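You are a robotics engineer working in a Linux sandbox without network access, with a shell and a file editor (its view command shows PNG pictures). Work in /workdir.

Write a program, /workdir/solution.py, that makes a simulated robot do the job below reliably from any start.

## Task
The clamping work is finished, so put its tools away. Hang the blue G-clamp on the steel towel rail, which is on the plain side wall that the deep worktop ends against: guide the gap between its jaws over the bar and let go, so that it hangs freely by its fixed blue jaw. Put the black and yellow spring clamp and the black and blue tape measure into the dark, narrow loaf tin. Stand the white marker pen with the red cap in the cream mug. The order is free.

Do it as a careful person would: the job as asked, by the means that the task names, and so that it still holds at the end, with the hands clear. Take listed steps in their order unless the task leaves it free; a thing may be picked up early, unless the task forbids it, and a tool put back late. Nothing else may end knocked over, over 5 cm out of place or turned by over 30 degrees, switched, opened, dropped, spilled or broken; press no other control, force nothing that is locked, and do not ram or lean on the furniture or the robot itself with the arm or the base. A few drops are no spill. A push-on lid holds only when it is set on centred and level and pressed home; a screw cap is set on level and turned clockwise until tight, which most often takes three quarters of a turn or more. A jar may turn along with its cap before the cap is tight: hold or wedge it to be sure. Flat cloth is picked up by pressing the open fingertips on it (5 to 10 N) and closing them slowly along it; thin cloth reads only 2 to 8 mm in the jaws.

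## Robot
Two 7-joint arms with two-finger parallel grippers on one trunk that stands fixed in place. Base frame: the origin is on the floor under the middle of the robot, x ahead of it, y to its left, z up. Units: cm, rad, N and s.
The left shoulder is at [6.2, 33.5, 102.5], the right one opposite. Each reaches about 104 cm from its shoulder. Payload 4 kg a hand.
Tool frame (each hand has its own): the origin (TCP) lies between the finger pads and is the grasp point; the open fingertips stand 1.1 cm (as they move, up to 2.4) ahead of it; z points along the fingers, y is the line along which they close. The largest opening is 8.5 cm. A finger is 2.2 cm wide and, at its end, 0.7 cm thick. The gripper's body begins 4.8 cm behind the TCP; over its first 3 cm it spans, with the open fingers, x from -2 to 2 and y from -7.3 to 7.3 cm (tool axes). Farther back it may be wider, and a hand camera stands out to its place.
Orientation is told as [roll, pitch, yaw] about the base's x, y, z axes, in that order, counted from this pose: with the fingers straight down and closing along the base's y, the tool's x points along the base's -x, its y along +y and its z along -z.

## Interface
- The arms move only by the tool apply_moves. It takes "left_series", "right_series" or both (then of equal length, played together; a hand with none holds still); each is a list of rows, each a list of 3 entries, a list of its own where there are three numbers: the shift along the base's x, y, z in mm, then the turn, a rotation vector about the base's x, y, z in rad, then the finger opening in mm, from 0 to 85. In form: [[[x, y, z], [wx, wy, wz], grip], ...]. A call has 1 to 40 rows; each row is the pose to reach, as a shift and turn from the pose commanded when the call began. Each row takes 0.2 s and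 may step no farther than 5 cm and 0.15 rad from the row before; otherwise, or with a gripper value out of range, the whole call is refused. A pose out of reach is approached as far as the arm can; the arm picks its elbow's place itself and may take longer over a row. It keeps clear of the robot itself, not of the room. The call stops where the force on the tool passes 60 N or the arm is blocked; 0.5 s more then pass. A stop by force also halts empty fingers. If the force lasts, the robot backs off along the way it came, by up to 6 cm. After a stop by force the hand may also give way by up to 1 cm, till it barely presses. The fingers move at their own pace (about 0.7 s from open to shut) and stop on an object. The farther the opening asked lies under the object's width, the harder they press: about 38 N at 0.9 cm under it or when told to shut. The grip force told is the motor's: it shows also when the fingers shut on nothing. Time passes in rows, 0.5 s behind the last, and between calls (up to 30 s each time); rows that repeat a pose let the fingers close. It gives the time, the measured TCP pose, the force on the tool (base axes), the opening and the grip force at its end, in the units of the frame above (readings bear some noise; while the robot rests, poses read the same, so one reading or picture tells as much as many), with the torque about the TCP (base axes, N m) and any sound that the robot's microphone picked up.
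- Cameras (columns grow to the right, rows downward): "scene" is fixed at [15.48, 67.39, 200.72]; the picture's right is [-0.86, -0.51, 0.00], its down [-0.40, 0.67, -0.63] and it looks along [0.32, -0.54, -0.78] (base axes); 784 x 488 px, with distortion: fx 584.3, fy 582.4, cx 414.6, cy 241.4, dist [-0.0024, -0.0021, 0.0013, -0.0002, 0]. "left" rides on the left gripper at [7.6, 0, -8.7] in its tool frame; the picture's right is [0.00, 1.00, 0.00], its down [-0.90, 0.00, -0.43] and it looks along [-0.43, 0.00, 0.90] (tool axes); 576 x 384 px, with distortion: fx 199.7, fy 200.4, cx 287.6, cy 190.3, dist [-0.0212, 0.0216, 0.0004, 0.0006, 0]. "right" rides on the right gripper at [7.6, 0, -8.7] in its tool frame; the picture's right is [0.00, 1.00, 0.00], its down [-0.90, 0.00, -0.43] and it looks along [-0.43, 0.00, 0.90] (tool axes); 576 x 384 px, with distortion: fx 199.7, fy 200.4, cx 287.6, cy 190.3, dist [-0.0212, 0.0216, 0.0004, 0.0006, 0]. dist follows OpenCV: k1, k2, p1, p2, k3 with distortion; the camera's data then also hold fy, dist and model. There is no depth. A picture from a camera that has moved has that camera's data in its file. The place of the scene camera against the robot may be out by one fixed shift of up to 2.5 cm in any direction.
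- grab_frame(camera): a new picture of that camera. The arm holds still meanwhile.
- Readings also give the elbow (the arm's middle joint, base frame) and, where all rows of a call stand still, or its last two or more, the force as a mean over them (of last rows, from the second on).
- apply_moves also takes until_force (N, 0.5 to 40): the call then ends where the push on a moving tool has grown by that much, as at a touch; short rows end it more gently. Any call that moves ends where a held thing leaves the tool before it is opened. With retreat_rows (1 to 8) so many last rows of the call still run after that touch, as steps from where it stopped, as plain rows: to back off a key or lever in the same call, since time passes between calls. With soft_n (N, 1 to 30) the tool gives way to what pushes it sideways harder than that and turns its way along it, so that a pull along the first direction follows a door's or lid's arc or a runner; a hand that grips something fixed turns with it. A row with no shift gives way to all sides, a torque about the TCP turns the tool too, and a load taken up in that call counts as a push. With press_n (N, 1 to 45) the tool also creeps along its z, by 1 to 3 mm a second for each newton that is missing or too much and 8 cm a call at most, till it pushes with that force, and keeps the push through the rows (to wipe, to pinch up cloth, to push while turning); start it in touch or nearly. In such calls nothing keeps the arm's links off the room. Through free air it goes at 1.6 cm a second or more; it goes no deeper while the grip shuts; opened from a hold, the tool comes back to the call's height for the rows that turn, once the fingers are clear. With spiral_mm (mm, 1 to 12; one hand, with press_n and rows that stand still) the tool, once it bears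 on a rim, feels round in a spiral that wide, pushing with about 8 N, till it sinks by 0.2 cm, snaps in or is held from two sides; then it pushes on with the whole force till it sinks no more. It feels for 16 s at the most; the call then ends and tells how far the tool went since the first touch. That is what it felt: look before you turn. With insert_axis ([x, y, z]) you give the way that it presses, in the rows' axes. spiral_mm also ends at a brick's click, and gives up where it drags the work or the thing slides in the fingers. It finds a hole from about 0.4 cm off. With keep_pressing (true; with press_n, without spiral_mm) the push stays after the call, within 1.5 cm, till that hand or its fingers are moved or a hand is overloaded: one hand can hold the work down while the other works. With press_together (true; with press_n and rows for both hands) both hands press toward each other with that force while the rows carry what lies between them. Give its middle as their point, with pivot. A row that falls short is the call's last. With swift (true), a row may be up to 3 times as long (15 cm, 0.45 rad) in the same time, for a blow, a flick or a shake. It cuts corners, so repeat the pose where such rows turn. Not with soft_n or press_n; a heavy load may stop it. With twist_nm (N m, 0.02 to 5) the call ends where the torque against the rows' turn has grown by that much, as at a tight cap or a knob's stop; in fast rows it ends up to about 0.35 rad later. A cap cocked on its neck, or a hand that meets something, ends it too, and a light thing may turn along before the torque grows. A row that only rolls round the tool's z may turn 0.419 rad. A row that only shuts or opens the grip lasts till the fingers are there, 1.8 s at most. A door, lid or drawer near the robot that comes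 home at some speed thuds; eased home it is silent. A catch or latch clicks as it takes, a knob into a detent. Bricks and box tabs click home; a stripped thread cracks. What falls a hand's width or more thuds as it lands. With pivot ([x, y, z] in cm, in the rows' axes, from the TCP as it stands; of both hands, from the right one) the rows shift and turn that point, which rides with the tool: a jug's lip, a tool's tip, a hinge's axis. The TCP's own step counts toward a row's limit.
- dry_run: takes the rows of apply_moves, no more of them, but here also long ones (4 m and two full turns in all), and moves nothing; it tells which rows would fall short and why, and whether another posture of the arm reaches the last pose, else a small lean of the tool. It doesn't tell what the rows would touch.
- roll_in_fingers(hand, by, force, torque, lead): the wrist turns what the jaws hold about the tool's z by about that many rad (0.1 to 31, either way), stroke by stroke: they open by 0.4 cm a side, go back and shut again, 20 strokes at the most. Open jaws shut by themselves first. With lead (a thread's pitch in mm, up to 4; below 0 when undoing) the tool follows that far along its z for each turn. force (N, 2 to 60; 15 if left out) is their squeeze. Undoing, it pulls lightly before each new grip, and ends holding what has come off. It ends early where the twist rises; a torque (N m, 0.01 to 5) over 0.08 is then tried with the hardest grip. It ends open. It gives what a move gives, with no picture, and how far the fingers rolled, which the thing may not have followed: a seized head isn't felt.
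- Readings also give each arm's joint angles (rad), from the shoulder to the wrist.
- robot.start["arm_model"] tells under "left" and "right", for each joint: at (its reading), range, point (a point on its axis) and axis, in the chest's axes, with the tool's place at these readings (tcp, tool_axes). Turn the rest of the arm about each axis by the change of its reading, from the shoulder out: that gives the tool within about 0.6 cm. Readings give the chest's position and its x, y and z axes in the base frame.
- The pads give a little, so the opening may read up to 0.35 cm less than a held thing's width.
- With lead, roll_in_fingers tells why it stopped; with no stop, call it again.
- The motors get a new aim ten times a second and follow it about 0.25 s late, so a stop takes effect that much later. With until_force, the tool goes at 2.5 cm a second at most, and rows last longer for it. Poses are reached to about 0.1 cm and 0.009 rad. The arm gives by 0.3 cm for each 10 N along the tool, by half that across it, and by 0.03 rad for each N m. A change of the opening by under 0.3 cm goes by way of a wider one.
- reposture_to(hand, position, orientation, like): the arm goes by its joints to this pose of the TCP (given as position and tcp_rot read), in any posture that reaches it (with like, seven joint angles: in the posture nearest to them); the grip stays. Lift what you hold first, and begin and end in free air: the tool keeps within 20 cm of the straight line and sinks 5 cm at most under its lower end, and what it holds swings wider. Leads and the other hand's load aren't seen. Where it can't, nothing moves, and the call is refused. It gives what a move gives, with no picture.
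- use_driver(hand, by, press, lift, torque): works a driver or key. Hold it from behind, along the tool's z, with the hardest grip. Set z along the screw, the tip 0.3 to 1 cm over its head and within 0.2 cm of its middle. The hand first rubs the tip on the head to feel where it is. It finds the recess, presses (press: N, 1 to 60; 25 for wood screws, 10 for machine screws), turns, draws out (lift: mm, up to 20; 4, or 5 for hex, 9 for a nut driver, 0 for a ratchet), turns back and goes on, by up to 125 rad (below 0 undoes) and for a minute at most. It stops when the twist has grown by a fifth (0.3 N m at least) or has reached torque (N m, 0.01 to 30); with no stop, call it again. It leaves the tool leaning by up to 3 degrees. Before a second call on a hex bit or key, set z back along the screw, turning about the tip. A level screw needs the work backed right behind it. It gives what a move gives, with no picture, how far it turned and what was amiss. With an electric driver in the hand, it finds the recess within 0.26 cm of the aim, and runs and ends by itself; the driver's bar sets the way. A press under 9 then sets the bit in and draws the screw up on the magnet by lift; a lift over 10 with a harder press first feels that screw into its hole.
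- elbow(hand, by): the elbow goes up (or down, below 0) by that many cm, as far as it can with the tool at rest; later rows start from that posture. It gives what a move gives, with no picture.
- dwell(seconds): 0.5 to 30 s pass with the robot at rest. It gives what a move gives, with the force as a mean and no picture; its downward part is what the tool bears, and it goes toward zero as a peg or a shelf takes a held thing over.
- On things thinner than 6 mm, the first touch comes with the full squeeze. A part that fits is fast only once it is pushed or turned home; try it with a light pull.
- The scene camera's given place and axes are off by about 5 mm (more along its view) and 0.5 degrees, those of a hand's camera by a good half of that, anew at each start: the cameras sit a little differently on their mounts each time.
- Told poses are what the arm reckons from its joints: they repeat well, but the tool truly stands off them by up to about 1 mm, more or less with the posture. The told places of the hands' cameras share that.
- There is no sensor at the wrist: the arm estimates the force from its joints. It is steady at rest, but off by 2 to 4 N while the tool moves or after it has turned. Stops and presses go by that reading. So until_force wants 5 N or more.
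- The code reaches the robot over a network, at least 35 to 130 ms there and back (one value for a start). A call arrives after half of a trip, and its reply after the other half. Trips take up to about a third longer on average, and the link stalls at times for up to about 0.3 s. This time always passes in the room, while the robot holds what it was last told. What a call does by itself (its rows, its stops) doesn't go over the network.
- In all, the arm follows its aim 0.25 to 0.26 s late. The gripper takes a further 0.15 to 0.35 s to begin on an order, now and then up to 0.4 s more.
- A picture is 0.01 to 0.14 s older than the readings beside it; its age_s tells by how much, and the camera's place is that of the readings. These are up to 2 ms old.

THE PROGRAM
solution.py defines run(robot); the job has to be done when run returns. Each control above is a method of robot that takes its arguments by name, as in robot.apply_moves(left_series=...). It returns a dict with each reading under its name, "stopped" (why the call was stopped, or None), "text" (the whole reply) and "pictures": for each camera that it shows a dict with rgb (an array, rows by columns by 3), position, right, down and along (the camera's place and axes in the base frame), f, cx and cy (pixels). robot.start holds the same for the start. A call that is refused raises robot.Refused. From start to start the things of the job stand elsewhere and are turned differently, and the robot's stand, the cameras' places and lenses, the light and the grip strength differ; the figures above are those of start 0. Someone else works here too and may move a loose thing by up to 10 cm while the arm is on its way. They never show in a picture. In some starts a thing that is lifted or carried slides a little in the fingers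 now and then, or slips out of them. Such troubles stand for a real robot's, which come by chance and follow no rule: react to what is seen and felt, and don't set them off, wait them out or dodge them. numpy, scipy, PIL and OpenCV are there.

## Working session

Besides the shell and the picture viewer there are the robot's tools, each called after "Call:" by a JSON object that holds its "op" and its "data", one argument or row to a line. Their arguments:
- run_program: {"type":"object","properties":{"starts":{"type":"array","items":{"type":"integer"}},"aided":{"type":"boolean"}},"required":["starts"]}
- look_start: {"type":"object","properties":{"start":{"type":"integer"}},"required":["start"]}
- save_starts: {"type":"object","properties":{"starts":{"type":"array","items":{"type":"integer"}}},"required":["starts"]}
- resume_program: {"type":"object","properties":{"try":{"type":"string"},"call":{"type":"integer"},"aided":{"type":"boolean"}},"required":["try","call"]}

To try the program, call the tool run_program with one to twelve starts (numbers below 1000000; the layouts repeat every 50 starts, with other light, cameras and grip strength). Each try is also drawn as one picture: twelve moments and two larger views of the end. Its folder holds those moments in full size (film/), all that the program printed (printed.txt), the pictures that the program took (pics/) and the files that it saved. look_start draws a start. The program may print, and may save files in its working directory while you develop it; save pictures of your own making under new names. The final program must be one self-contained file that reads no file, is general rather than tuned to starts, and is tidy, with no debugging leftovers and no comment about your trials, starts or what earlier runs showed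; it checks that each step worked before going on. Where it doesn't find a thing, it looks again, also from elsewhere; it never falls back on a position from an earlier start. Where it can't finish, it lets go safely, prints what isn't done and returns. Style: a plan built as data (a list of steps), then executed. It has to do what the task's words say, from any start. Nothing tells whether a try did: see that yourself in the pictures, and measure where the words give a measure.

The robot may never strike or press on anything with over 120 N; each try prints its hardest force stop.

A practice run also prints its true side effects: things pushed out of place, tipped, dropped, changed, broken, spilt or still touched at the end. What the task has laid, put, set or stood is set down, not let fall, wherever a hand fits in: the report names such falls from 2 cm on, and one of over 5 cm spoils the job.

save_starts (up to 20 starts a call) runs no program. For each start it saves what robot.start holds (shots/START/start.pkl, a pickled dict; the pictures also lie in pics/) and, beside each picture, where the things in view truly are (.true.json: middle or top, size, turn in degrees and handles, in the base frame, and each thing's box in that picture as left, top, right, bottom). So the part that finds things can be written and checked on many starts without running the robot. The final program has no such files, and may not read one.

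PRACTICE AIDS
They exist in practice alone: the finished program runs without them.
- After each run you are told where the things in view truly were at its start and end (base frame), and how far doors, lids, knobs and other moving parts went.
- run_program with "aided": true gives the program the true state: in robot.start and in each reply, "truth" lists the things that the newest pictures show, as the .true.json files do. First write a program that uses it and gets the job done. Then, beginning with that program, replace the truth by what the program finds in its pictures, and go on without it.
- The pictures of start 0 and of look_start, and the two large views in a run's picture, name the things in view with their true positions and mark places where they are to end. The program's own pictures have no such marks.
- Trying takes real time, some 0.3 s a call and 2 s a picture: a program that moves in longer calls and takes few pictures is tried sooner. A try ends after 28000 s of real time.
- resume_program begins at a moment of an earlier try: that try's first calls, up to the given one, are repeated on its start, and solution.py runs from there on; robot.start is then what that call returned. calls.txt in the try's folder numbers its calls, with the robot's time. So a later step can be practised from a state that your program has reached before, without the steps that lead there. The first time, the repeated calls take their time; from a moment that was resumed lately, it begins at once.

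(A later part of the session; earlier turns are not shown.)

View /workdir/view/a.png

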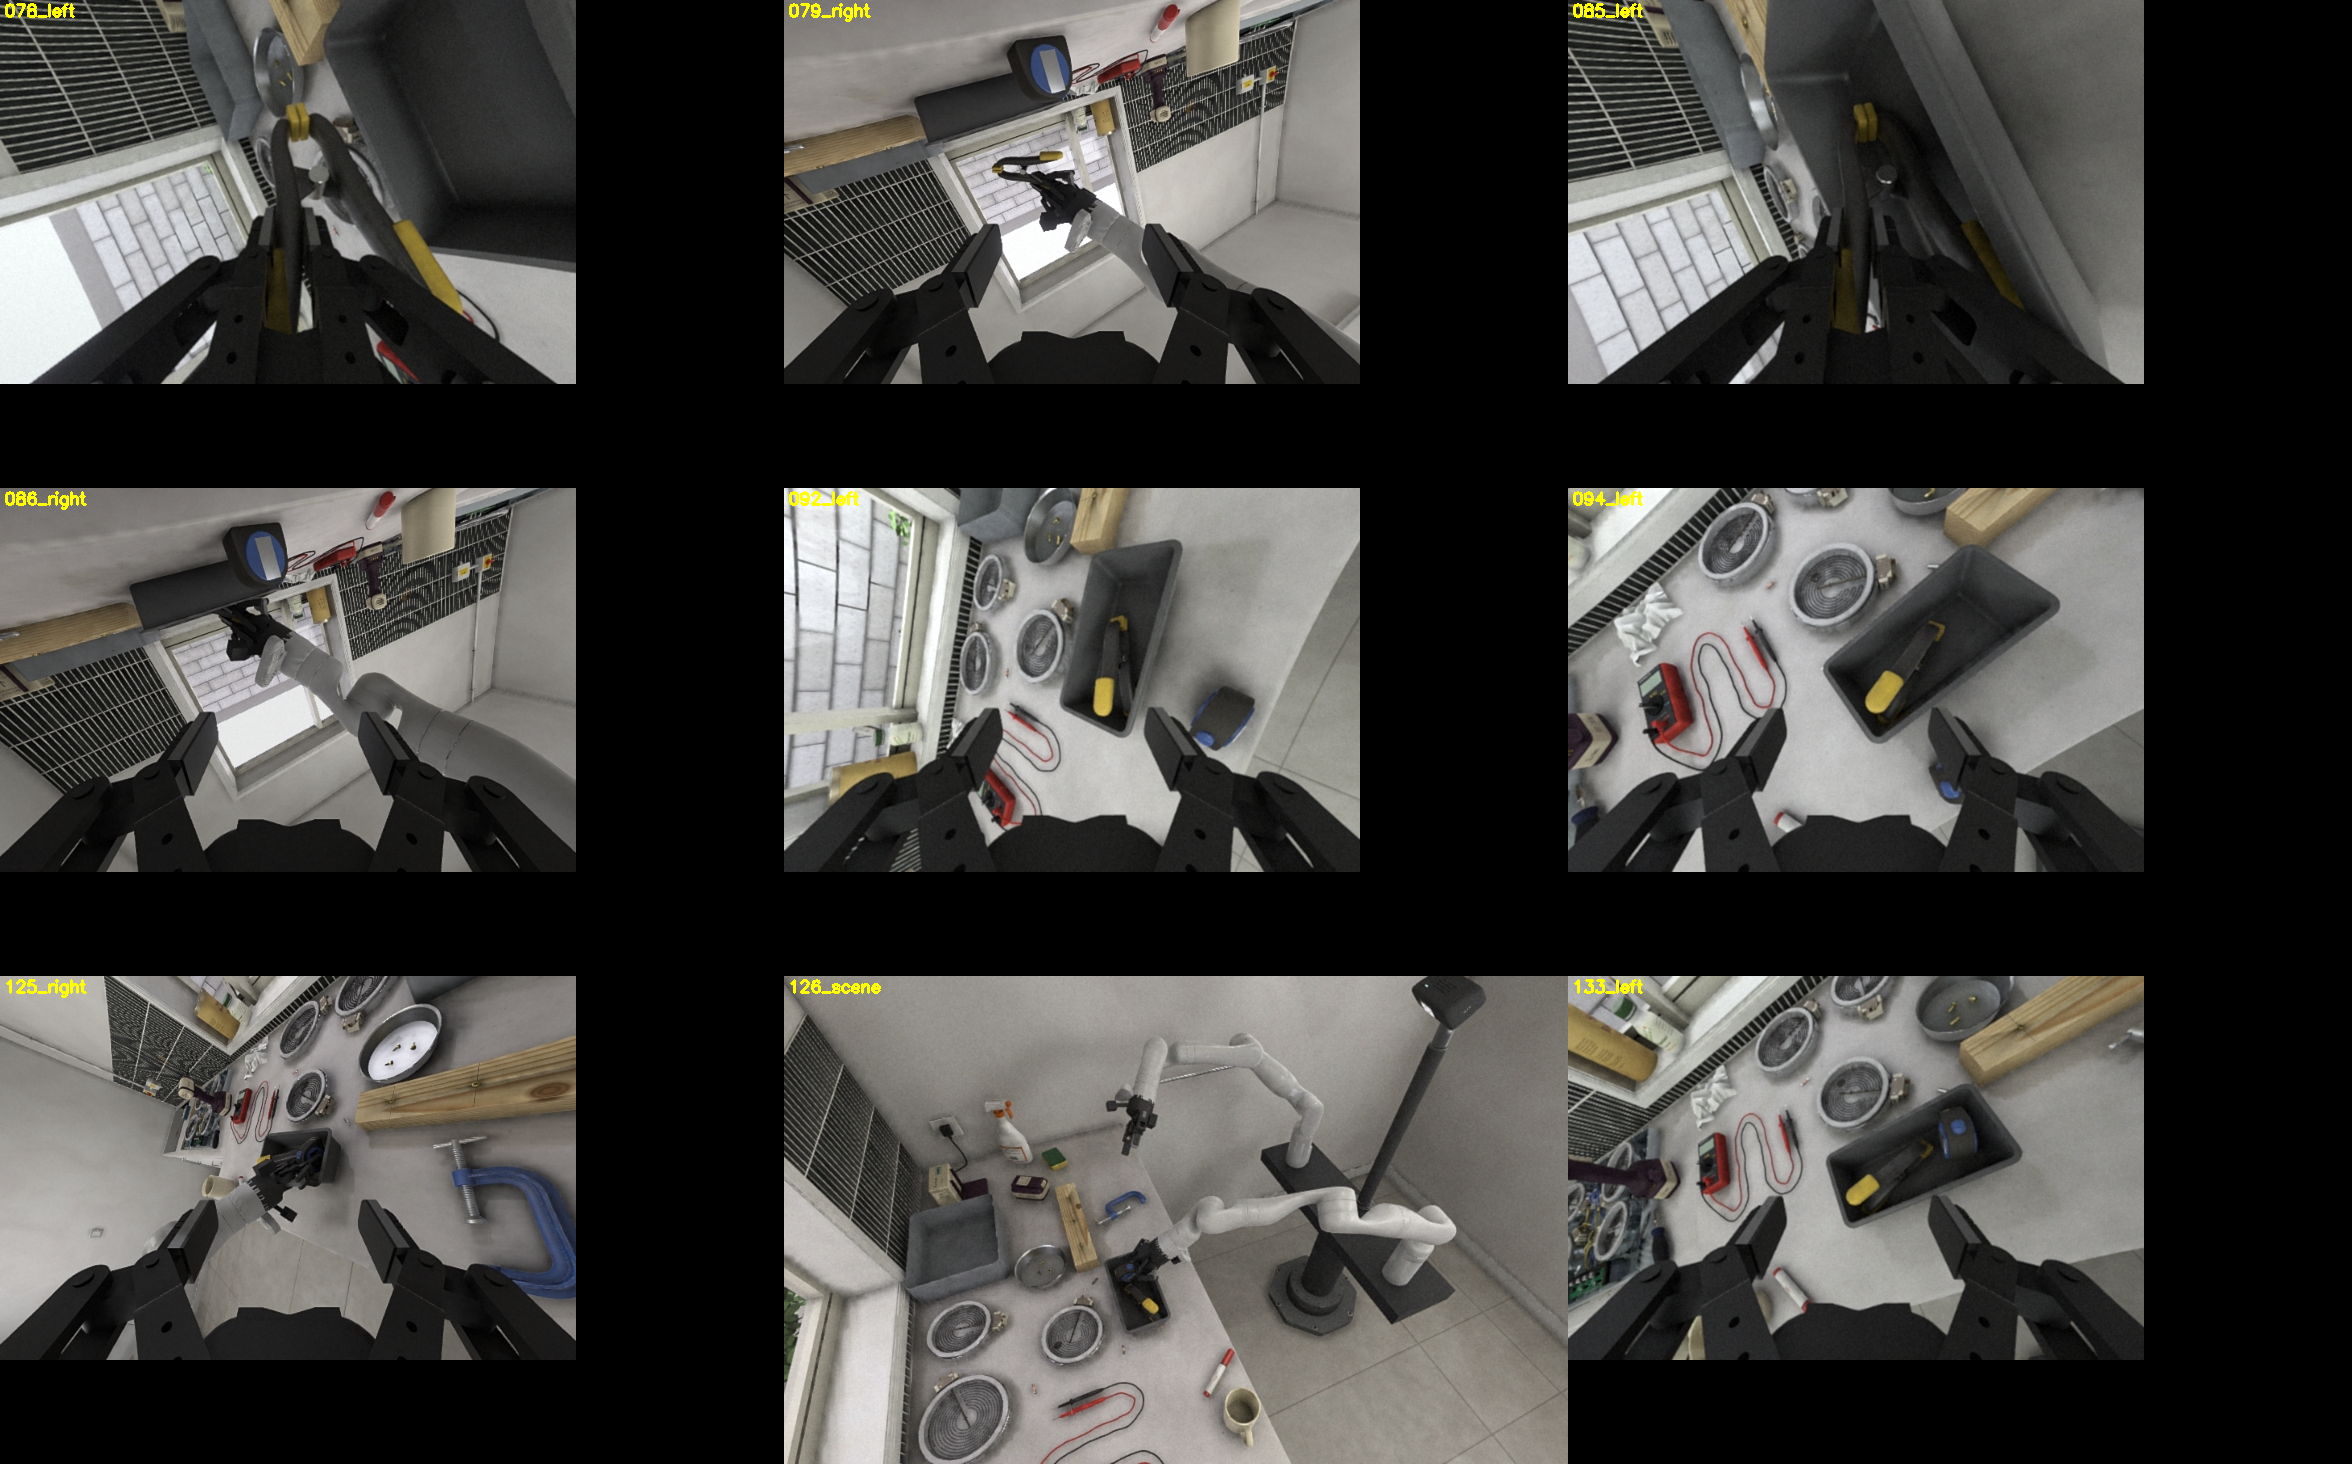

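Call:
{"op": "run_program", "data": {
  "starts": [401,403,404,405,406,407,408,409,410,411,412,413]
}}

```text
start 401: the program ran to its end; ended at 598 s after 254 calls; force stops 0; side effects: none; picture: runs/042_start401/film.png
truly, at the start (base frame, cm): spring clamp middle [71.7, 21.3, 91.2], turned 29.0 degrees; loaf tin middle [62.9, 41.7, 93.5], turned -45.0 degrees; tape measure middle [47.6, 34.6, 93.3], turned 10.0 degrees; marker pen middle [40.6, 49.9, 90.9], turned 132.0 degrees; mug top [46.6, 56.6, 90.7], turned 135.0 degrees; g clamp middle [86.6, 11.4, 91.3], turned -82.0 degrees; towel rail top [79.6, -51.2, 110.7], turned -45.0 degrees
truly, at the end (base frame, cm): spring clamp middle [67.0, 41.1, 91.6], turned -44.0 degrees; loaf tin middle [63.2, 41.4, 93.5], turned -45.0 degrees; tape measure middle [58.2, 45.5, 93.7], turned 46.0 degrees; marker pen middle [47.3, 55.5, 97.4], turned 99.0 degrees; mug top [46.6, 56.6, 90.7], turned 135.0 degrees; g clamp middle [80.0, -51.5, 103.2], turned -70.0 degrees; towel rail top [79.6, -51.2, 110.7], turned -45.0 degrees
truly, parts that move: spare battery release button turns from 0 (shut) to 14 (open) degrees: -0 at the start, -0 to -0 on the way, -0 at the end; cleaning cupboard left door turns from 0 (shut) to 100 (open) degrees: 0 at the start, 0 to 0 on the way, 0 at the end; top tool drawer slides from 0 (shut) to 420 (open) mm: 0 at the start, 0 to 0 on the way, 0 at the end; meter dial turns from 0 (shut) to 165 (open) degrees: 0 at the start, 0 to 0 on the way, 0 at the end; spray bottle trigger turns from 0 (shut) to 20 (open) degrees: -0 at the start, -0 to -0 on the way, -0 at the end
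hang the G-clamp on the towel rail: the G-clamp is no longer where it was
hang the G-clamp on the towel rail: the G-clamp left the fingers
All the tools are put away.
sim time 598 pictures 61

start 403: the program ran to its end; ended at 390 s after 161 calls; force stops 0; side effects: none; picture: runs/042_start403/film.png
truly, at the start (base frame, cm): spring clamp middle [62.7, 14.8, 91.2], turned -90.0 degrees; loaf tin middle [74.0, 25.0, 93.5], turned -90.0 degrees; tape measure middle [61.8, 36.1, 93.3], turned -5.0 degrees; marker pen middle [61.5, 62.0, 90.9], turned 122.0 degrees; mug top [58.9, 44.9, 90.7], turned 83.0 degrees; g clamp middle [66.5, -15.5, 91.3], turned 81.0 degrees; towel rail top [20.0, -52.5, 110.7], turned -90.0 degrees
truly, at the end (base frame, cm): spring clamp middle [72.6, 27.5, 91.6], turned 85.0 degrees; loaf tin middle [74.0, 25.0, 93.5], turned -90.0 degrees; tape measure middle [73.5, 16.1, 93.7], turned -1.0 degrees; marker pen middle [58.9, 44.4, 97.4], turned 77.0 degrees; g clamp middle [34.5, -52.9, 103.2], turned -124.0 degrees; towel rail top [20.0, -52.5, 110.7], turned -90.0 degrees
truly, parts that move: spare battery release button turns from 0 (shut) to 14 (open) degrees: -0 at the start, -0 to -0 on the way, -0 at the end; top tool drawer slides from 0 (shut) to 420 (open) mm: 0 at the start, 0 to 0 on the way, 0 at the end; second tool drawer slides from 0 (shut) to 420 (open) mm: 0 at the start, 0 to 0 on the way, 0 at the end; meter dial turns from 0 (shut) to 165 (open) degrees: 0 at the start, 0 to 0 on the way, 0 at the end; spray bottle trigger turns from 0 (shut) to 20 (open) degrees: -0 at the start, -0 to -0 on the way, -0 at the end
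All the tools are put away.
sim time 390 pictures 41

start 404: the program ran to its end; ended at 546 s after 228 calls; force stops 0; side effects: none; picture: runs/042_start404/film.png
truly, at the start (base frame, cm): spring clamp middle [57.7, -5.2, 91.2], turned -90.0 degrees; loaf tin middle [69.0, 5.0, 93.5], turned -90.0 degrees; tape measure middle [54.8, 12.8, 93.3], turned -29.0 degrees; marker pen middle [56.2, 34.4, 90.9], turned 150.0 degrees; mug top [69.8, 32.1, 90.7], turned -89.0 degrees; g clamp middle [62.4, -31.2, 91.3], turned 70.0 degrees; towel rail top [15.0, -72.5, 110.7], turned -90.0 degrees; mug middle [69.8, 30.3, 94.7], turned -89.0 degrees; 13 amp fuse middle [77.7, 18.8, 90.3], turned -10.0 degrees; flat bit middle [79.7, -5.3, 90.3], turned -50.0 degrees
truly, at the end (base frame, cm): spring clamp middle [72.4, 3.1, 91.6], turned -87.0 degrees; loaf tin middle [69.4, 5.1, 93.5], turned -92.0 degrees; tape measure middle [68.8, 12.9, 93.7], turned 0.0 degrees; marker pen middle [69.6, 32.0, 97.4], turned -44.0 degrees; g clamp middle [15.3, -73.0, 103.2], turned -61.0 degrees; towel rail top [15.0, -72.5, 110.7], turned -90.0 degrees
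truly, parts that move: spare battery release button turns from 0 (shut) to 14 (open) degrees: -0 at the start, -0 to -0 on the way, -0 at the end; top tool drawer slides from 0 (shut) to 420 (open) mm: 0 at the start, 0 to 0 on the way, 0 at the end; second tool drawer slides from 0 (shut) to 420 (open) mm: 0 at the start, 0 to 0 on the way, 0 at the end; meter dial turns from 0 (shut) to 165 (open) degrees: 0 at the start, 0 to 0 on the way, 0 at the end
put the spring clamp into the loaf tin: the spring clamp is no longer where it was
put the tape measure into the loaf tin: the tape measure left the fingers
All the tools are put away.
sim time 546 pictures 54

start 405: the program ran to its end; ended at 448 s after 198 calls; force stops 0; side effects: none; picture: runs/042_start405/film.png
truly, at the start (base frame, cm): spring clamp middle [64.3, 22.5, 91.2], turned -158.0 degrees; loaf tin middle [55.8, 41.7, 93.5], turned -45.0 degrees; tape measure middle [33.0, 41.8, 93.3], turned -128.0 degrees; marker pen middle [39.0, 54.6, 90.9], turned -154.0 degrees; mug top [25.7, 67.3, 90.7], turned 176.0 degrees; g clamp middle [79.7, 8.3, 91.3], turned -24.0 degrees; towel rail top [72.5, -51.2, 110.7], turned -45.0 degrees; 13 amp fuse middle [52.2, 57.6, 90.3], turned 35.0 degrees
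truly, at the end (base frame, cm): spring clamp middle [55.8, 45.7, 91.6], turned -39.0 degrees; loaf tin middle [55.9, 41.6, 93.5], turned -45.0 degrees; tape measure middle [61.1, 35.6, 93.7], turned -135.0 degrees; marker pen middle [27.1, 66.7, 97.2], turned -14.0 degrees; g clamp middle [68.8, -55.6, 103.2], turned -27.0 degrees; towel rail top [72.5, -51.2, 110.7], turned -45.0 degrees
truly, parts that move: spare battery release button turns from 0 (shut) to 14 (open) degrees: -0 at the start, -0 to -0 on the way, -0 at the end; cleaning cupboard left door turns from 0 (shut) to 100 (open) degrees: 0 at the start, 0 to 0 on the way, 0 at the end; top tool drawer slides from 0 (shut) to 420 (open) mm: 0 at the start, 0 to 0 on the way, 0 at the end; meter dial turns from 0 (shut) to 165 (open) degrees: 0 at the start, 0 to 0 on the way, 0 at the end; second tool drawer slides from 0 (shut) to 420 (open) mm: 0 at the start, 0 to 0 on the way, 0 at the end; spray bottle trigger turns from 0 (shut) to 20 (open) degrees: -0 at the start, -0 to -0 on the way, -0 at the end
All the tools are put away.
sim time 448 pictures 47

start 406: the program ran to its end; ended at 547 s after 219 calls; force stops 0; side effects: none; picture: runs/042_start406/film.png
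truly, at the start (base frame, cm): spring clamp middle [44.4, 37.2, 91.2], turned -45.0 degrees; loaf tin middle [45.3, 52.3, 93.5], turned -45.0 degrees; tape measure middle [34.7, 46.6, 93.3], turned 162.0 degrees; marker pen middle [21.6, 55.3, 90.9], turned -68.0 degrees; mug top [17.1, 70.3, 90.7], turned 78.0 degrees; g clamp middle [66.2, 21.8, 91.3], turned -41.0 degrees; towel rail top [61.9, -40.7, 110.7], turned -45.0 degrees
truly, at the end (base frame, cm): spring clamp middle [41.1, 52.1, 91.6], turned 139.0 degrees; loaf tin middle [44.8, 51.9, 93.5], turned -45.0 degrees; tape measure middle [51.3, 45.9, 93.7], turned 46.0 degrees; marker pen middle [18.7, 70.4, 97.2], turned 22.0 degrees; g clamp middle [58.4, -44.9, 103.2], turned -49.0 degrees; towel rail top [61.9, -40.7, 110.7], turned -45.0 degrees
truly, parts that move: spare battery release button turns from 0 (shut) to 14 (open) degrees: -0 at the start, -0 to -0 on the way, -0 at the end; top tool drawer slides from 0 (shut) to 420 (open) mm: 0 at the start, 0 to 0 on the way, 0 at the end; second tool drawer slides from 0 (shut) to 420 (open) mm: 0 at the start, 0 to 0 on the way, 0 at the end; meter dial turns from 0 (shut) to 165 (open) degrees: 0 at the start, 0 to 0 on the way, 0 at the end; spray bottle trigger turns from 0 (shut) to 20 (open) degrees: -0 at the start, -0 to -0 on the way, -0 at the end
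hang the G-clamp on the towel rail: the left hand met something 1.1 cm before its aim
hang the G-clamp on the towel rail: the left hand met something 1.1 cm before its aim
All the tools are put away.
sim time 547 pictures 50

start 407: the program ran to its end; ended at 721 s after 288 calls; force stops 0; side effects: none; picture: runs/042_start407/film.png
truly, at the start (base frame, cm): spring clamp middle [38.3, 41.1, 91.2], turned 152.0 degrees; loaf tin middle [41.7, 55.9, 93.5], turned -45.0 degrees; tape measure middle [26.9, 52.3, 93.3], turned -26.0 degrees; marker pen middle [19.4, 64.8, 90.9], turned 76.0 degrees; g clamp middle [60.7, 27.2, 91.3], turned -121.0 degrees; towel rail top [58.3, -37.1, 110.7], turned -45.0 degrees
truly, at the end (base frame, cm): spring clamp middle [38.3, 41.0, 95.3], turned 142.0 degrees; loaf tin middle [41.9, 55.1, 93.5], turned -46.0 degrees; tape measure middle [37.6, 59.6, 93.7], turned -46.0 degrees; marker pen middle [7.5, 80.4, 96.8], turned 137.0 degrees; g clamp middle [66.7, -29.4, 103.2], turned -77.0 degrees; towel rail top [58.3, -37.1, 110.7], turned -45.0 degrees
truly, parts that move: spare battery release button turns from 0 (shut) to 14 (open) degrees: -0 at the start, -0 to -0 on the way, -0 at the end; spray bottle trigger turns from 0 (shut) to 20 (open) degrees: -0 at the start, -0 to -0 on the way, -0 at the end; meter dial turns from 0 (shut) to 165 (open) degrees: 0 at the start, 0 to 0 on the way, 0 at the end; direction switch slides from -4 (shut) to 4 (open) mm: -0 at the start, -0 to -0 on the way, -0 at the end; top tool drawer slides from 0 (shut) to 420 (open) mm: 0 at the start, 0 to 0 on the way, 0 at the end; second tool drawer slides from 0 (shut) to 420 (open) mm: 0 at the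 start, 0 to 0 on the way, 0 at the end
put the spring clamp into the loaf tin: the spring clamp left the fingers
put the spring clamp into the loaf tin: the spring clamp was not found
hang the G-clamp on the towel rail: the right hand has no way to the towel rail any more
put the spring clamp into the loaf tin: cannot reshape array of size 0 into shape (0)
put the spring clamp into the loaf tin: cannot reshape array of size 0 into shape (0)
put the spring clamp into the loaf tin: cannot reshape array of size 0 into shape (0)
put the spring clamp into the loaf tin: cannot reshape array of size 0 into shape (0)
put the spring clamp into the loaf tin: cannot reshape array of size 0 into shape (0)
put the spring clamp into the loaf tin: cannot reshape array of size 0 into shape (0)
put the spring clamp into the loaf tin: cannot reshape array of size 0 into shape (0)
put the spring clamp into the loaf tin: cannot reshape array of size 0 into shape (0)
put the spring clamp into the loaf tin: cannot reshape array of size 0 into shape (0)
put the spring clamp into the loaf tin: cannot reshape array of size 0 into shape (0)
Not done: put the spring clamp into the loaf tin
sim time 720 pictures 71

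start 408: the program ran to its end; ended at 405 s after 174 calls; force stops 0; side effects: none; picture: runs/042_start408/film.png
truly, at the start (base frame, cm): spring clamp middle [44.4, 37.2, 91.2], turned -45.0 degrees; loaf tin middle [45.2, 52.3, 93.5], turned -45.0 degrees; tape measure middle [28.6, 47.5, 93.3], turned -177.0 degrees; marker pen middle [6.1, 69.5, 90.9], turned 119.0 degrees; mug top [22.2, 73.5, 90.7], turned 165.0 degrees; g clamp middle [65.6, 23.6, 91.3], turned 64.0 degrees; towel rail top [61.9, -40.6, 110.7], turned -45.0 degrees
truly, at the end (base frame, cm): spring clamp middle [46.2, 50.0, 91.6], turned 132.0 degrees; loaf tin middle [45.5, 52.6, 93.5], turned -44.0 degrees; tape measure middle [39.5, 57.8, 93.7], turned 46.0 degrees; marker pen middle [21.0, 74.8, 97.3], turned 133.0 degrees; g clamp middle [72.5, -30.8, 103.2], turned 175.0 degrees; towel rail top [61.9, -40.6, 110.7], turned -45.0 degrees
truly, parts that move: meter dial turns from 0 (shut) to 165 (open) degrees: 0 at the start, 0 to 0 on the way, 0 at the end; top tool drawer slides from 0 (shut) to 420 (open) mm: 0 at the start, 0 to 0 on the way, 0 at the end; second tool drawer slides from 0 (shut) to 420 (open) mm: 0 at the start, 0 to 0 on the way, 0 at the end; spare battery release button turns from 0 (shut) to 14 (open) degrees: -0 at the start, -0 to -0 on the way, -0 at the end
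All the tools are put away.
sim time 405 pictures 45

start 409: the program ran to its end; ended at 668 s after 269 calls; force stops 0; side effects: marker on the floor; picture: runs/042_start409/film.png
truly, at the start (base frame, cm): spring clamp middle [48.0, 40.7, 91.2], turned -45.0 degrees; loaf tin middle [48.8, 55.9, 93.5], turned -45.0 degrees; tape measure middle [31.5, 52.9, 93.3], turned -158.0 degrees; marker pen middle [14.0, 69.7, 90.9], turned -67.0 degrees; mug top [28.1, 70.6, 90.7], turned 75.0 degrees; g clamp middle [71.1, 20.8, 91.3], turned 137.0 degrees; towel rail top [65.4, -37.1, 110.7], turned -45.0 degrees
truly, at the end (base frame, cm): spring clamp middle [45.6, 56.8, 91.6], turned 132.0 degrees; loaf tin middle [48.7, 55.8, 93.5], turned -45.0 degrees; tape measure middle [55.0, 50.1, 93.7], turned -135.0 degrees; mug top [28.1, 70.6, 90.7], turned 75.0 degrees; g clamp middle [76.6, -26.7, 103.2], turned -54.0 degrees; towel rail top [65.4, -37.1, 110.7], turned -45.0 degrees
truly, parts that move: spare battery release button turns from 0 (shut) to 14 (open) degrees: -0 at the start, -0 to -0 on the way, -0 at the end; top tool drawer slides from 0 (shut) to 420 (open) mm: 0 at the start, 0 to 0 on the way, 0 at the end; meter dial turns from 0 (shut) to 165 (open) degrees: 0 at the start, 0 to 0 on the way, 0 at the end; direction switch slides from -4 (shut) to 4 (open) mm: -0 at the start, -0 to -0 on the way, -0 at the end; driver trigger slides from 0 (shut) to 8 (open) mm: -0 at the start, -0 to -0 on the way, -0 at the end; spray bottle trigger turns from 0 (shut) to 20 (open) degrees: -0 at the start, -0 to -0 on the way, -0 at the end; driver chuck turns from 0 (shut) to 360 (open) degrees: -0 at the start, -0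 to -0 on the way, -0 at the end
put the spring clamp into the loaf tin: the spring clamp left the fingers
stand the marker pen in the mug: the marker pen left the fingers
stand the marker pen in the mug: no grasp of the marker pen leads to the mug
stand the marker pen in the mug: the fingers shut to 0.0 cm where the marker pen should be 1.8 cm wide
stand the marker pen in the mug: the fingers shut to 0.0 cm where the marker pen should be 1.8 cm wide
stand the marker pen in the mug: no grasp of the marker pen leads to the mug
stand the marker pen in the mug: no grasp of the marker pen leads to the mug
Not done: stand the marker pen in the mug
sim time 668 pictures 75

start 410: the program ran to its end; ended at 468 s after 195 calls; force stops 0; side effects: none; picture: runs/042_start410/film.png
truly, at the start (base frame, cm): spring clamp middle [55.2, 26.6, 91.2], turned 128.0 degrees; loaf tin middle [55.9, 41.7, 93.5], turned -45.0 degrees; tape measure middle [34.3, 42.6, 93.3], turned -64.0 degrees; marker pen middle [25.0, 64.6, 90.9], turned 76.0 degrees; g clamp middle [72.8, 14.6, 91.3], turned 36.0 degrees; towel rail top [72.5, -51.3, 110.7], turned -45.0 degrees; mug middle [37.3, 55.0, 94.7], turned -53.0 degrees
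truly, at the end (base frame, cm): spring clamp middle [60.0, 42.3, 91.6], turned -35.0 degrees; loaf tin middle [56.3, 41.0, 93.5], turned -44.0 degrees; tape measure middle [49.6, 46.5, 93.7], turned 45.0 degrees; marker pen middle [35.5, 57.8, 97.2], turned 111.0 degrees; g clamp middle [65.3, -59.2, 103.2], turned -72.0 degrees; towel rail top [72.5, -51.3, 110.7], turned -45.0 degrees; mug middle [37.3, 55.0, 94.7], turned -53.0 degrees
truly, parts that move: top tool drawer slides from 0 (shut) to 420 (open) mm: 0 at the start, 0 to 0 on the way, 0 at the end; meter dial turns from 0 (shut) to 165 (open) degrees: 0 at the start, 0 to 0 on the way, 0 at the end; spare battery release button turns from 0 (shut) to 14 (open) degrees: -0 at the start, -0 to -0 on the way, -0 at the end; cleaning cupboard left door turns from 0 (shut) to 100 (open) degrees: 0 at the start, 0 to 0 on the way, 0 at the end; spray bottle trigger turns from 0 (shut) to 20 (open) degrees: -0 at the start, -0 to -0 on the way, -0 at the end
stand the marker pen in the mug: the marker pen left the fingers
All the tools are put away.
sim time 468 pictures 47

start 411: the program ran to its end; ended at 416 s after 178 calls; force stops 0; side effects: none; picture: runs/042_start411/film.png
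truly, at the start (base frame, cm): spring clamp middle [47.9, 26.6, 91.2], turned -45.0 degrees; loaf tin middle [48.8, 41.7, 93.5], turned -45.0 degrees; tape measure middle [35.1, 34.6, 93.3], turned -72.0 degrees; marker pen middle [9.0, 56.9, 90.9], turned -44.0 degrees; g clamp middle [71.1, 13.3, 91.3], turned 128.0 degrees; towel rail top [65.4, -51.2, 110.7], turned -45.0 degrees; mug middle [32.1, 54.5, 94.7], turned 14.0 degrees
truly, at the end (base frame, cm): spring clamp middle [52.5, 40.8, 91.6], turned -44.0 degrees; loaf tin middle [49.0, 41.5, 93.5], turned -45.0 degrees; tape measure middle [43.3, 46.6, 93.7], turned -134.0 degrees; marker pen middle [31.9, 53.5, 97.3], turned -24.0 degrees; g clamp middle [61.6, -55.7, 103.2], turned -58.0 degrees; towel rail top [65.4, -51.2, 110.7], turned -45.0 degrees; mug middle [32.1, 54.5, 94.7], turned 14.0 degrees
truly, parts that move: top tool drawer slides from 0 (shut) to 420 (open) mm: 0 at the start, 0 to 0 on the way, 0 at the end; spare battery release button turns from 0 (shut) to 14 (open) degrees: -0 at the start, -0 to -0 on the way, -0 at the end; meter dial turns from 0 (shut) to 165 (open) degrees: 0 at the start, 0 to 0 on the way, 0 at the end; spray bottle trigger turns from 0 (shut) to 20 (open) degrees: -0 at the start, -0 to -0 on the way, -0 at the end
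All the tools are put away.
sim time 416 pictures 44

start 412: the program ran to its end; ended at 464 s after 192 calls; force stops 0; side effects: none; picture: runs/042_start412/film.png
truly, at the start (base frame, cm): spring clamp middle [67.7, -10.2, 91.2], turned -90.0 degrees; loaf tin middle [79.0, 0.0, 93.5], turned -90.0 degrees; tape measure middle [74.6, 18.0, 93.3], turned 88.0 degrees; marker pen middle [73.5, 27.0, 90.9], turned -22.0 degrees; mug top [80.7, 37.8, 90.7], turned 104.0 degrees; g clamp middle [71.8, -34.7, 91.3], turned 112.0 degrees; towel rail top [25.0, -77.5, 110.7], turned -90.0 degrees
truly, at the end (base frame, cm): spring clamp middle [77.2, -2.8, 91.6], turned 87.0 degrees; loaf tin middle [79.0, 0.0, 93.5], turned -90.0 degrees; tape measure middle [78.1, 6.5, 93.7], turned -176.0 degrees; marker pen middle [81.5, 36.4, 97.2], turned -43.0 degrees; mug top [80.7, 37.8, 90.7], turned 104.0 degrees; g clamp middle [25.6, -78.0, 103.2], turned -86.0 degrees; towel rail top [25.0, -77.5, 110.7], turned -90.0 degrees
truly, parts that move: spare battery release button turns from 0 (shut) to 14 (open) degrees: -0 at the start, -0 to -0 on the way, -0 at the end; meter dial turns from 0 (shut) to 165 (open) degrees: 0 at the start, 0 to 0 on the way, 0 at the end; top tool drawer slides from 0 (shut) to 420 (open) mm: 0 at the start, 0 to 0 on the way, 0 at the end; spray bottle trigger turns from 0 (shut) to 20 (open) degrees: -0 at the start, -0 to -0 on the way, -0 at the end
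hang the G-clamp on the towel rail: the G-clamp turned in the fingers and was laid down again
All the tools are put away.
sim time 464 pictures 44

start 413: the program ran to its end; ended at 433 s after 180 calls; force stops 0; side effects: none; picture: runs/042_start413/film.png
truly, at the start (base frame, cm): spring clamp middle [62.1, 19.5, 91.2], turned -45.0 degrees; loaf tin middle [62.9, 34.6, 93.5], turned -45.0 degrees; tape measure middle [42.7, 33.5, 93.3], turned 154.0 degrees; marker pen middle [45.8, 51.1, 90.9], turned 30.0 degrees; mug top [30.1, 57.4, 90.7], turned 108.0 degrees; g clamp middle [86.3, 3.7, 91.3], turned -148.0 degrees; towel rail top [79.5, -58.3, 110.7], turned -45.0 degrees; mug middle [29.6, 59.1, 94.7], turned 108.0 degrees; 13 amp fuse middle [59.3, 50.5, 90.3], turned 35.0 degrees
truly, at the end (base frame, cm): spring clamp middle [66.5, 33.7, 91.6], turned -46.0 degrees; loaf tin middle [63.2, 34.5, 93.5], turned -45.0 degrees; tape measure middle [57.9, 39.1, 93.7], turned 45.0 degrees; marker pen middle [29.7, 59.3, 97.4], turned 106.0 degrees; g clamp middle [80.0, -58.5, 103.2], turned -58.0 degrees; towel rail top [79.5, -58.3, 110.7], turned -45.0 degrees; mug middle [29.6, 59.1, 94.7], turned 108.0 degrees
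truly, parts that move: spare battery release button turns from 0 (shut) to 14 (open) degrees: -0 at the start, -0 to -0 on the way, -0 at the end; top tool drawer slides from 0 (shut) to 420 (open) mm: 0 at the start, 0 to 0 on the way, 0 at the end; second tool drawer slides from 0 (shut) to 420 (open) mm: 0 at the start, 0 to 0 on the way, 0 at the end; meter dial turns from 0 (shut) to 165 (open) degrees: 0 at the start, 0 to 0 on the way, 0 at the end
All the tools are put away.
sim time 433 pictures 42
```

```bash
cd /workdir && cat tr.sh; echo; sed -n '/put the spring clamp/,$p' runs/042_start407/trace.txt | grep -v "repost\|viewpoint" | cut -c1-190 | head -120
```

```text
#!/bin/bash
# tr.sh run [from] [to]
grep -v "viewpoint\|  spot\| look #\|scan #" $( [ -d runs/$1 ] && echo runs/$1 || echo runs/$1*)/trace.txt | awk -v a=${2:-0} -v b=${3:-9999} '$1>=a && $1<=b' | cut -c1-200 | awk '/repost/{n++; last=$0; next} {if(n){print last, "x" n; n=0} print}' | sed 's/  */ /g; s/apply_/mv/'

 102.3  51 ===== put the spring clamp into the loaf tin
 102.3  65    best grasp spring clamp left c5.5 lean24 w1.5
 102.3  65 PICK spring clamp left c5.5 lean24 w1.5 at[-2.2  2.7  0.2] z[ 0.4  -0.09 -0.91] y[-0.22 -0.97  0.  ] bite0.87
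 134.5  66 look #9l [ 37.  40. 116.]
 134.5  66    spot #9l spring clamp (39.6 43.2 91.2 y152) m0.86 v1.00 o0.60 d0.34
 134.5  67    spot #9l tape measure (26.9 52.3 93.3 y-24) m0.84 v1.00 o0.82 d0.34
 134.5  67    spot #9l loaf tin (41.9 56.0 90.0 y135) m0.62 v0.97 o0.31 d0.37
 134.5  67    spot #9l spring clamp (39.5 43.2 91.2 y152) m0.86 v1.00 o0.60 d0.05
 137.2  67    apply_ l (40.6 38.9 104.7 y142) w3.57/0 F [ 2. -1. -2.]  
 140.8  67    apply_ l (41.8 37.6 97.3 y142) w3.57/0 F [-0. -1.  1.]  
 140.8  67 look #10l [ 38.  39. 108.]
 140.8  67    spot #10l spring clamp (39.5 43.3 91.2 y151) m0.84 v1.00 o0.61 d0.13
 140.8  67    confirm #10l spring clamp True
 144.3  67    apply_ l (40.5 39.4 92.8 y142) w3.57/0 F [-0.  1. -1.]  
 145.9  67    apply_ l (40.5 39.3 92.8 y141) w1.59/20 F [ 0. -0. -1.]  
 148.1  67    apply_ l (40.6 39.4 96.3 y142) w1.59/21 F [-0.  1.  0.]  
 151.5  67    apply_ l (40.5 39.3 104.8 y142) w2.01/0 F [-0.  2.  1.]  
 151.5  67 !!!!! put the spring clamp into the loaf tin: the spring clamp left the fingers
 153.5  67    apply_ l (40.5 39.3 104.8 y142) w8.49/0 F [-0.  2.  0.]  
 155.6  67 look #11l [ 38.  55. 124.]
 155.6  68    spot #11l G-clamp (59.8 29.6 91.0 y-127) m-0.01 v0.02 o0.01 d3.48
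 155.6  68    spot #11l mug (8.1 80.0 90.0 y-40) m0.00 v0.00 o0.00 d0.00
 155.6  68    spot #11l tape measure (26.9 52.2 93.3 y-24) m0.81 v1.00 o0.81 d0.22
 155.6  68    spot #11l loaf tin (41.9 55.2 90.0 y134) m0.84 v0.96 o0.49 d0.96
 155.6  68    spot #11l marker pen (25.8 75.6 90.9 y-124) m0.18 v0.55 o0.02 d25.79
 155.6  69    at_home #11l spring clamp False None (41.5 47.8 91.7 y-11) m0.24 v0.31 o-0.09
 159.8  69 look #12l [ 33.  56. 121.]
 159.8  69    spot #12l mug (8.1 80.0 90.0 y-40) m0.00 v0.00 o0.00 d0.00
 159.8  70    spot #12l tape measure (26.9 52.0 93.3 y-22) m0.82 v0.42 o0.31 d0.24
 159.8  70    spot #12l loaf tin (42.1 54.8 90.0 y134) m0.87 v1.00 o0.50 d1.31
 159.8  70    spot #12l marker pen (19.6 64.6 90.9 y81) m0.57 v0.01 o0.01 d0.80
 159.8  70    at_home #12l spring clamp False None (44.3 46.5 91.7 y92) m-0.02 v0.28 o-0.09
 159.8  70 look #13s [ 35. 109. 185.]
 159.8  72    scan #13s G-(60.9 27.5 91.0 y-120) mu(8.1 80.0 90.0 y-40) ta(26.9 52.2 93.3 y-24) lo(42.1 54.8 90.0 y134) ma(19.6 64.8 90.9 y75)
 170.2  72 look #14l [ 39.  40. 130.]
 170.2  75    scan #14l G-(60.9 27.5 91.0 y-120) mu(8.1 80.0 90.0 y-40) ta(26.9 52.2 93.3 y-24) lo(42.1 54.8 90.0 y134) ma(19.6 64.8 90.9 y75)
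 170.2  76    spot #14l G-clamp (61.6 27.0 91.0 y-121) m0.91 v1.00 o0.60 d1.04
 170.2  76    spot #14l tape measure (27.0 52.0 93.3 y-25) m0.81 v0.99 o0.81 d0.26
 170.2  76    spot #14l loaf tin (42.0 55.1 90.0 y134) m0.83 v1.00 o0.49 d0.37
 178.8  76 look #15l [ 45.  45. 133.]
 178.8  79    scan #15l G-(61.6 27.0 91.0 y-121) mu(8.1 80.0 90.0 y-40) ta(27.0 52.0 93.3 y-25) lo(42.0 55.1 90.0 y134) ma(19.6 64.8 90.9 y75)
 178.8  79    spot #15l G-clamp (61.5 27.0 91.0 y-121) m0.89 v0.75 o0.41 d0.12
 178.8  80    spot #15l tape measure (26.9 52.1 93.3 y-23) m0.78 v0.99 o0.78 d0.26
 178.8  80    spot #15l loaf tin (42.0 55.2 90.0 y134) m0.89 v1.00 o0.50 d0.16
 184.7  80 look #16l [ 45.  15. 131.]
 184.7  82    scan #16l G-(61.6 27.0 91.0 y-121) mu(8.1 80.0 90.0 y-40) ta(26.9 52.1 93.3 y-23) lo(42.0 55.2 90.0 y134) ma(19.6 64.8 90.9 y75)
 184.7  83    spot #16l G-clamp (61.2 27.5 91.0 y-120) m0.89 v1.00 o0.57 d0.83
 193.1  83 look #17l [ 44.  73. 132.]
 193.1  85    scan #17l G-(61.2 27.5 91.0 y-120) mu(8.1 80.0 90.0 y-40) ta(26.9 52.1 93.3 y-23) lo(42.0 55.2 90.0 y134) ma(19.6 64.8 90.9 y75)
 193.1  86    spot #17l tape measure (26.9 51.8 93.3 y-28) m0.84 v0.84 o0.57 d0.62
 193.1  86    spot #17l loaf tin (42.2 55.0 90.0 y135) m0.82 v0.75 o0.38 d0.42
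 193.1  86    spot #17l marker pen (18.7 64.7 90.9 y77) m0.31 v0.47 o0.01 d1.16
 201.1  86 look #18l [ 70.  43. 128.]
 201.1  89    scan #18l G-(61.2 27.5 91.0 y-120) mu(8.1 80.0 90.0 y-40) ta(26.9 52.1 93.3 y-23) lo(42.0 55.2 90.0 y134) ma(19.6 64.8 90.9 y75)
 201.1  90    spot #18l G-clamp (60.9 27.0 91.0 y-123) m0.91 v0.67 o0.34 d1.00
 201.1  90    spot #18l loaf tin (42.1 53.8 90.0 y142) m0.67 v0.22 o0.07 d3.25
 212.5  90 look #19l [ 12.  76. 131.]
 212.5  91    scan #19l G-(61.2 27.5 91.0 y-120) mu(8.1 80.0 90.0 y-40) ta(26.9 52.1 93.3 y-23) lo(42.0 55.2 90.0 y134) ma(19.6 64.8 90.9 y75)
 212.5  91    spot #19l mug (8.1 80.1 90.0 y-40) m0.97 v1.00 o0.56 d0.17
 212.5  92    spot #19l tape measure (27.6 51.9 93.3 y-24) m0.89 v0.35 o0.08 d0.83
 212.5  92    spot #19l marker pen (19.7 64.8 90.9 y74) m0.71 v0.98 o0.56 d0.12
 220.1  92 look #20r [ 66.  14. 130.]
 220.1  95    scan #20r G-(61.2 27.5 91.0 y-120) mu(8.1 80.1 90.0 y-40) ta(26.9 52.1 93.3 y-23) lo(42.0 55.2 90.0 y134) ma(19.7 64.8 90.9 y74)
 220.1  95    spot #20r G-clamp (61.2 27.4 91.0 y-121) m0.92 v1.00 o0.58 d0.39
 229.2  95 look #21l [ 58.  67. 139.]
 229.2  96    scan #21l G-(61.2 27.4 91.0 y-121) mu(8.1 80.1 90.0 y-40) ta(26.9 52.1 93.3 y-23) lo(42.0 55.2 90.0 y134) ma(19.7 64.8 90.9 y74)
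 229.2  97    spot #21l loaf tin (33.4 61.9 90.0 y152) m0.65 v0.12 o0.05 d13.59
 234.2  97 look #22l [ 41.  91. 135.]
 234.2  98    scan #22l G-(61.2 27.4 91.0 y-121) mu(8.1 80.1 90.0 y-40) ta(26.9 52.1 93.3 y-23) lo(42.0 55.2 90.0 y134) ma(19.7 64.8 90.9 y74)
 242.9  99 look #23l [ 73.  36. 133.]
 242.9 102    scan #23l G-(61.2 27.4 91.0 y-121) mu(8.1 80.1 90.0 y-40) ta(26.9 52.1 93.3 y-23) lo(42.0 55.2 90.0 y134) ma(19.7 64.8 90.9 y74)
 242.9 103    spot #23l G-clamp (61.0 26.9 91.0 y-116) m0.93 v0.13 o0.05 d1.38
 255.4 104 look #24l [ 17. 101. 133.]
 255.4 105    scan #24l G-(61.2 27.4 91.0 y-121) mu(8.1 80.1 90.0 y-40) ta(26.9 52.1 93.3 y-23) lo(42.0 55.2 90.0 y134) ma(19.7 64.8 90.9 y74)
 255.4 106    spot #24l mug (6.9 81.1 90.0 y-32) m0.36 v0.00 o0.00 d2.19
 263.5 109 look #25r [ 70. -23. 130.]
 263.5 109    scan #25r G-(61.2 27.4 91.0 y-121) mu(8.1 80.1 90.0 y-40) ta(26.9 52.1 93.3 y-23) lo(42.0 55.2 90.0 y134) ma(19.7 64.8 90.9 y74)
 263.5 109 !!!!! put the spring clamp into the loaf tin: the spring clamp was not found
 263.5 109 ===== False
 263.5 109 ===== set down what is held
 263.5 109 ===== True
 263.5 109 ===== put the tape measure into the loaf tin
 263.5 115    best grasp tape measure left c3.9 lean12 w3.5
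 263.5 115 PICK tape measure left c3.9 lean12 w3.5 at[-0.1 -0.   1.1] z[-0.21 -0.   -0.98] y[-0.  1.  0.] bite1.59
 283.7 116 look #26l [ 22.  54. 118.]
 283.7 116    spot #26l tape measure (27.2 52.3 93.3 y-27) m0.60 v1.00 o0.60 d0.65
 283.7 116    spot #26l loaf tin (41.9 55.2 90.0 y133) m0.73 v0.45 o0.20 d0.40
 283.7 116    spot #26l marker pen (19.3 65.2 90.9 y75) m0.81 v0.99 o0.62 d0.64
 283.7 117    spot #26l tape measure (27.2 52.3 93.3 y-27) m0.61 v1.00 o0.61 d0.06
 283.7 122    best grasp tape measure left c3.1 lean0 w3.5
 283.7 122 PICK tape measure left c3.1 lean0 w3.5 at[0.  0.  1.1] z[ 0.  0. -1.] y[-0.  1.  0.] bite1.50
 291.1 122    apply_ l (27.1 52.2 107.9 y152) w8.49/0 F [-1.  1. -0.]  
 291.1 122 look #27l [ 20.  56. 117.]
 291.1 122    spot #27l mug (8.1 80.1 90.0 y-40) m0.00 v0.00 o0.00 d0.00
 291.1 122    spot #27l tape measure (27.2 52.4 93.3 y-22) m0.59 v1.00 o0.59 d0.47
 291.1 122    spot #27l loaf tin (41.0 54.5 90.0 y133) m0.71 v0.75 o0.36 d1.55
 291.1 123    spot #27l marker pen (19.3 65.2 90.9 y75) m0.82 v0.99 o0.64 d0.07
 291.1 123    spot #27l tape measure (27.2 52.3 93.3 y-21) m0.56 v1.00 o0.56 d0.09
 294.1 123    apply_ l (27.2 52.2 107.9 y152) w5.49/0 F [-1.  1. -0.]  
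 297.6 123    apply_ l (27.2 52.3 100.9 y158) w5.49/0 F [0. 0. 2.]  
 297.6 123 look #28l [ 20.  55. 110.]
 297.6 123    spot #28l tape measure (27.3 52.3 93.3 y-19) m0.50 v0.99 o0.50 d0.31
 297.6 123    confirm #28l tape measure True
 302.1 123    apply_ l (27.2 52.4 96.0 y158) w5.49/0 F [ 1. -0. -1.]  
 303.7 123    apply_ l (27.1 52.4 96.0 y158) w3.21/20 F [ 1.  1. -0.]  
 306.2 123    apply_ l (29.1 54.6 99.5 y158) w3.21/21 F [ 1. -1. -4.]  
 308.0 123    apply_ l (29.1 54.6 107.9 y158) w3.21/20 F [-0. -0. -5.]  
 308.0 123 look #29l [ 22.  58. 117.]
 308.0 124    fit_load #29l d0.75 at[-0.3 -0.   0.8] z[ 0.11  0.   -0.99] y[-0.  1.  0.]
 308.0 126 PLACE loaf tin left c1.1 lean6 w3.2 (37.5 59.7 93.6 y-45)
 320.8 127 look #30l [ 31.  66. 116.]
 320.8 127 look #31r [ 39.  26. 119.]
 320.8 127    fit_load #30l #31r d0.83 at[ 0.4 -0.   0.9] z[ 0.05  0.   -1.  ] y[0. 1. 0.]
 320.8 128    spot #31r loaf tin (41.7 55.4 90.0 y133) m0.77 v1.00 o0.46 d0.52
 320.8 128    confirm #30l #31r loaf tin True
 320.8 129 PLACE loaf tin left c0.0 lean3 w3.2 (37.5 59.7 93.6 y-45)
 323.9 129    apply_ l (37.8 59.5 108.0 y134) w3.21/21 F [ 0.  1. -4.]  
 326.1 129    apply_ l (37.8 59.5 104.0 y134) w3.21/21 F [-2. -2. -3.]  
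 328.1 129    apply_ l (37.7 59.4 100.4 y134) w3.21/21 F [ 1.  2. -2.]  
 333.2 129    dwell after: stopped in row 23 (left hand): the force on the tool changed by as much as was asked; the commanded pose now lies on the row's line, as far along as the tool got
```

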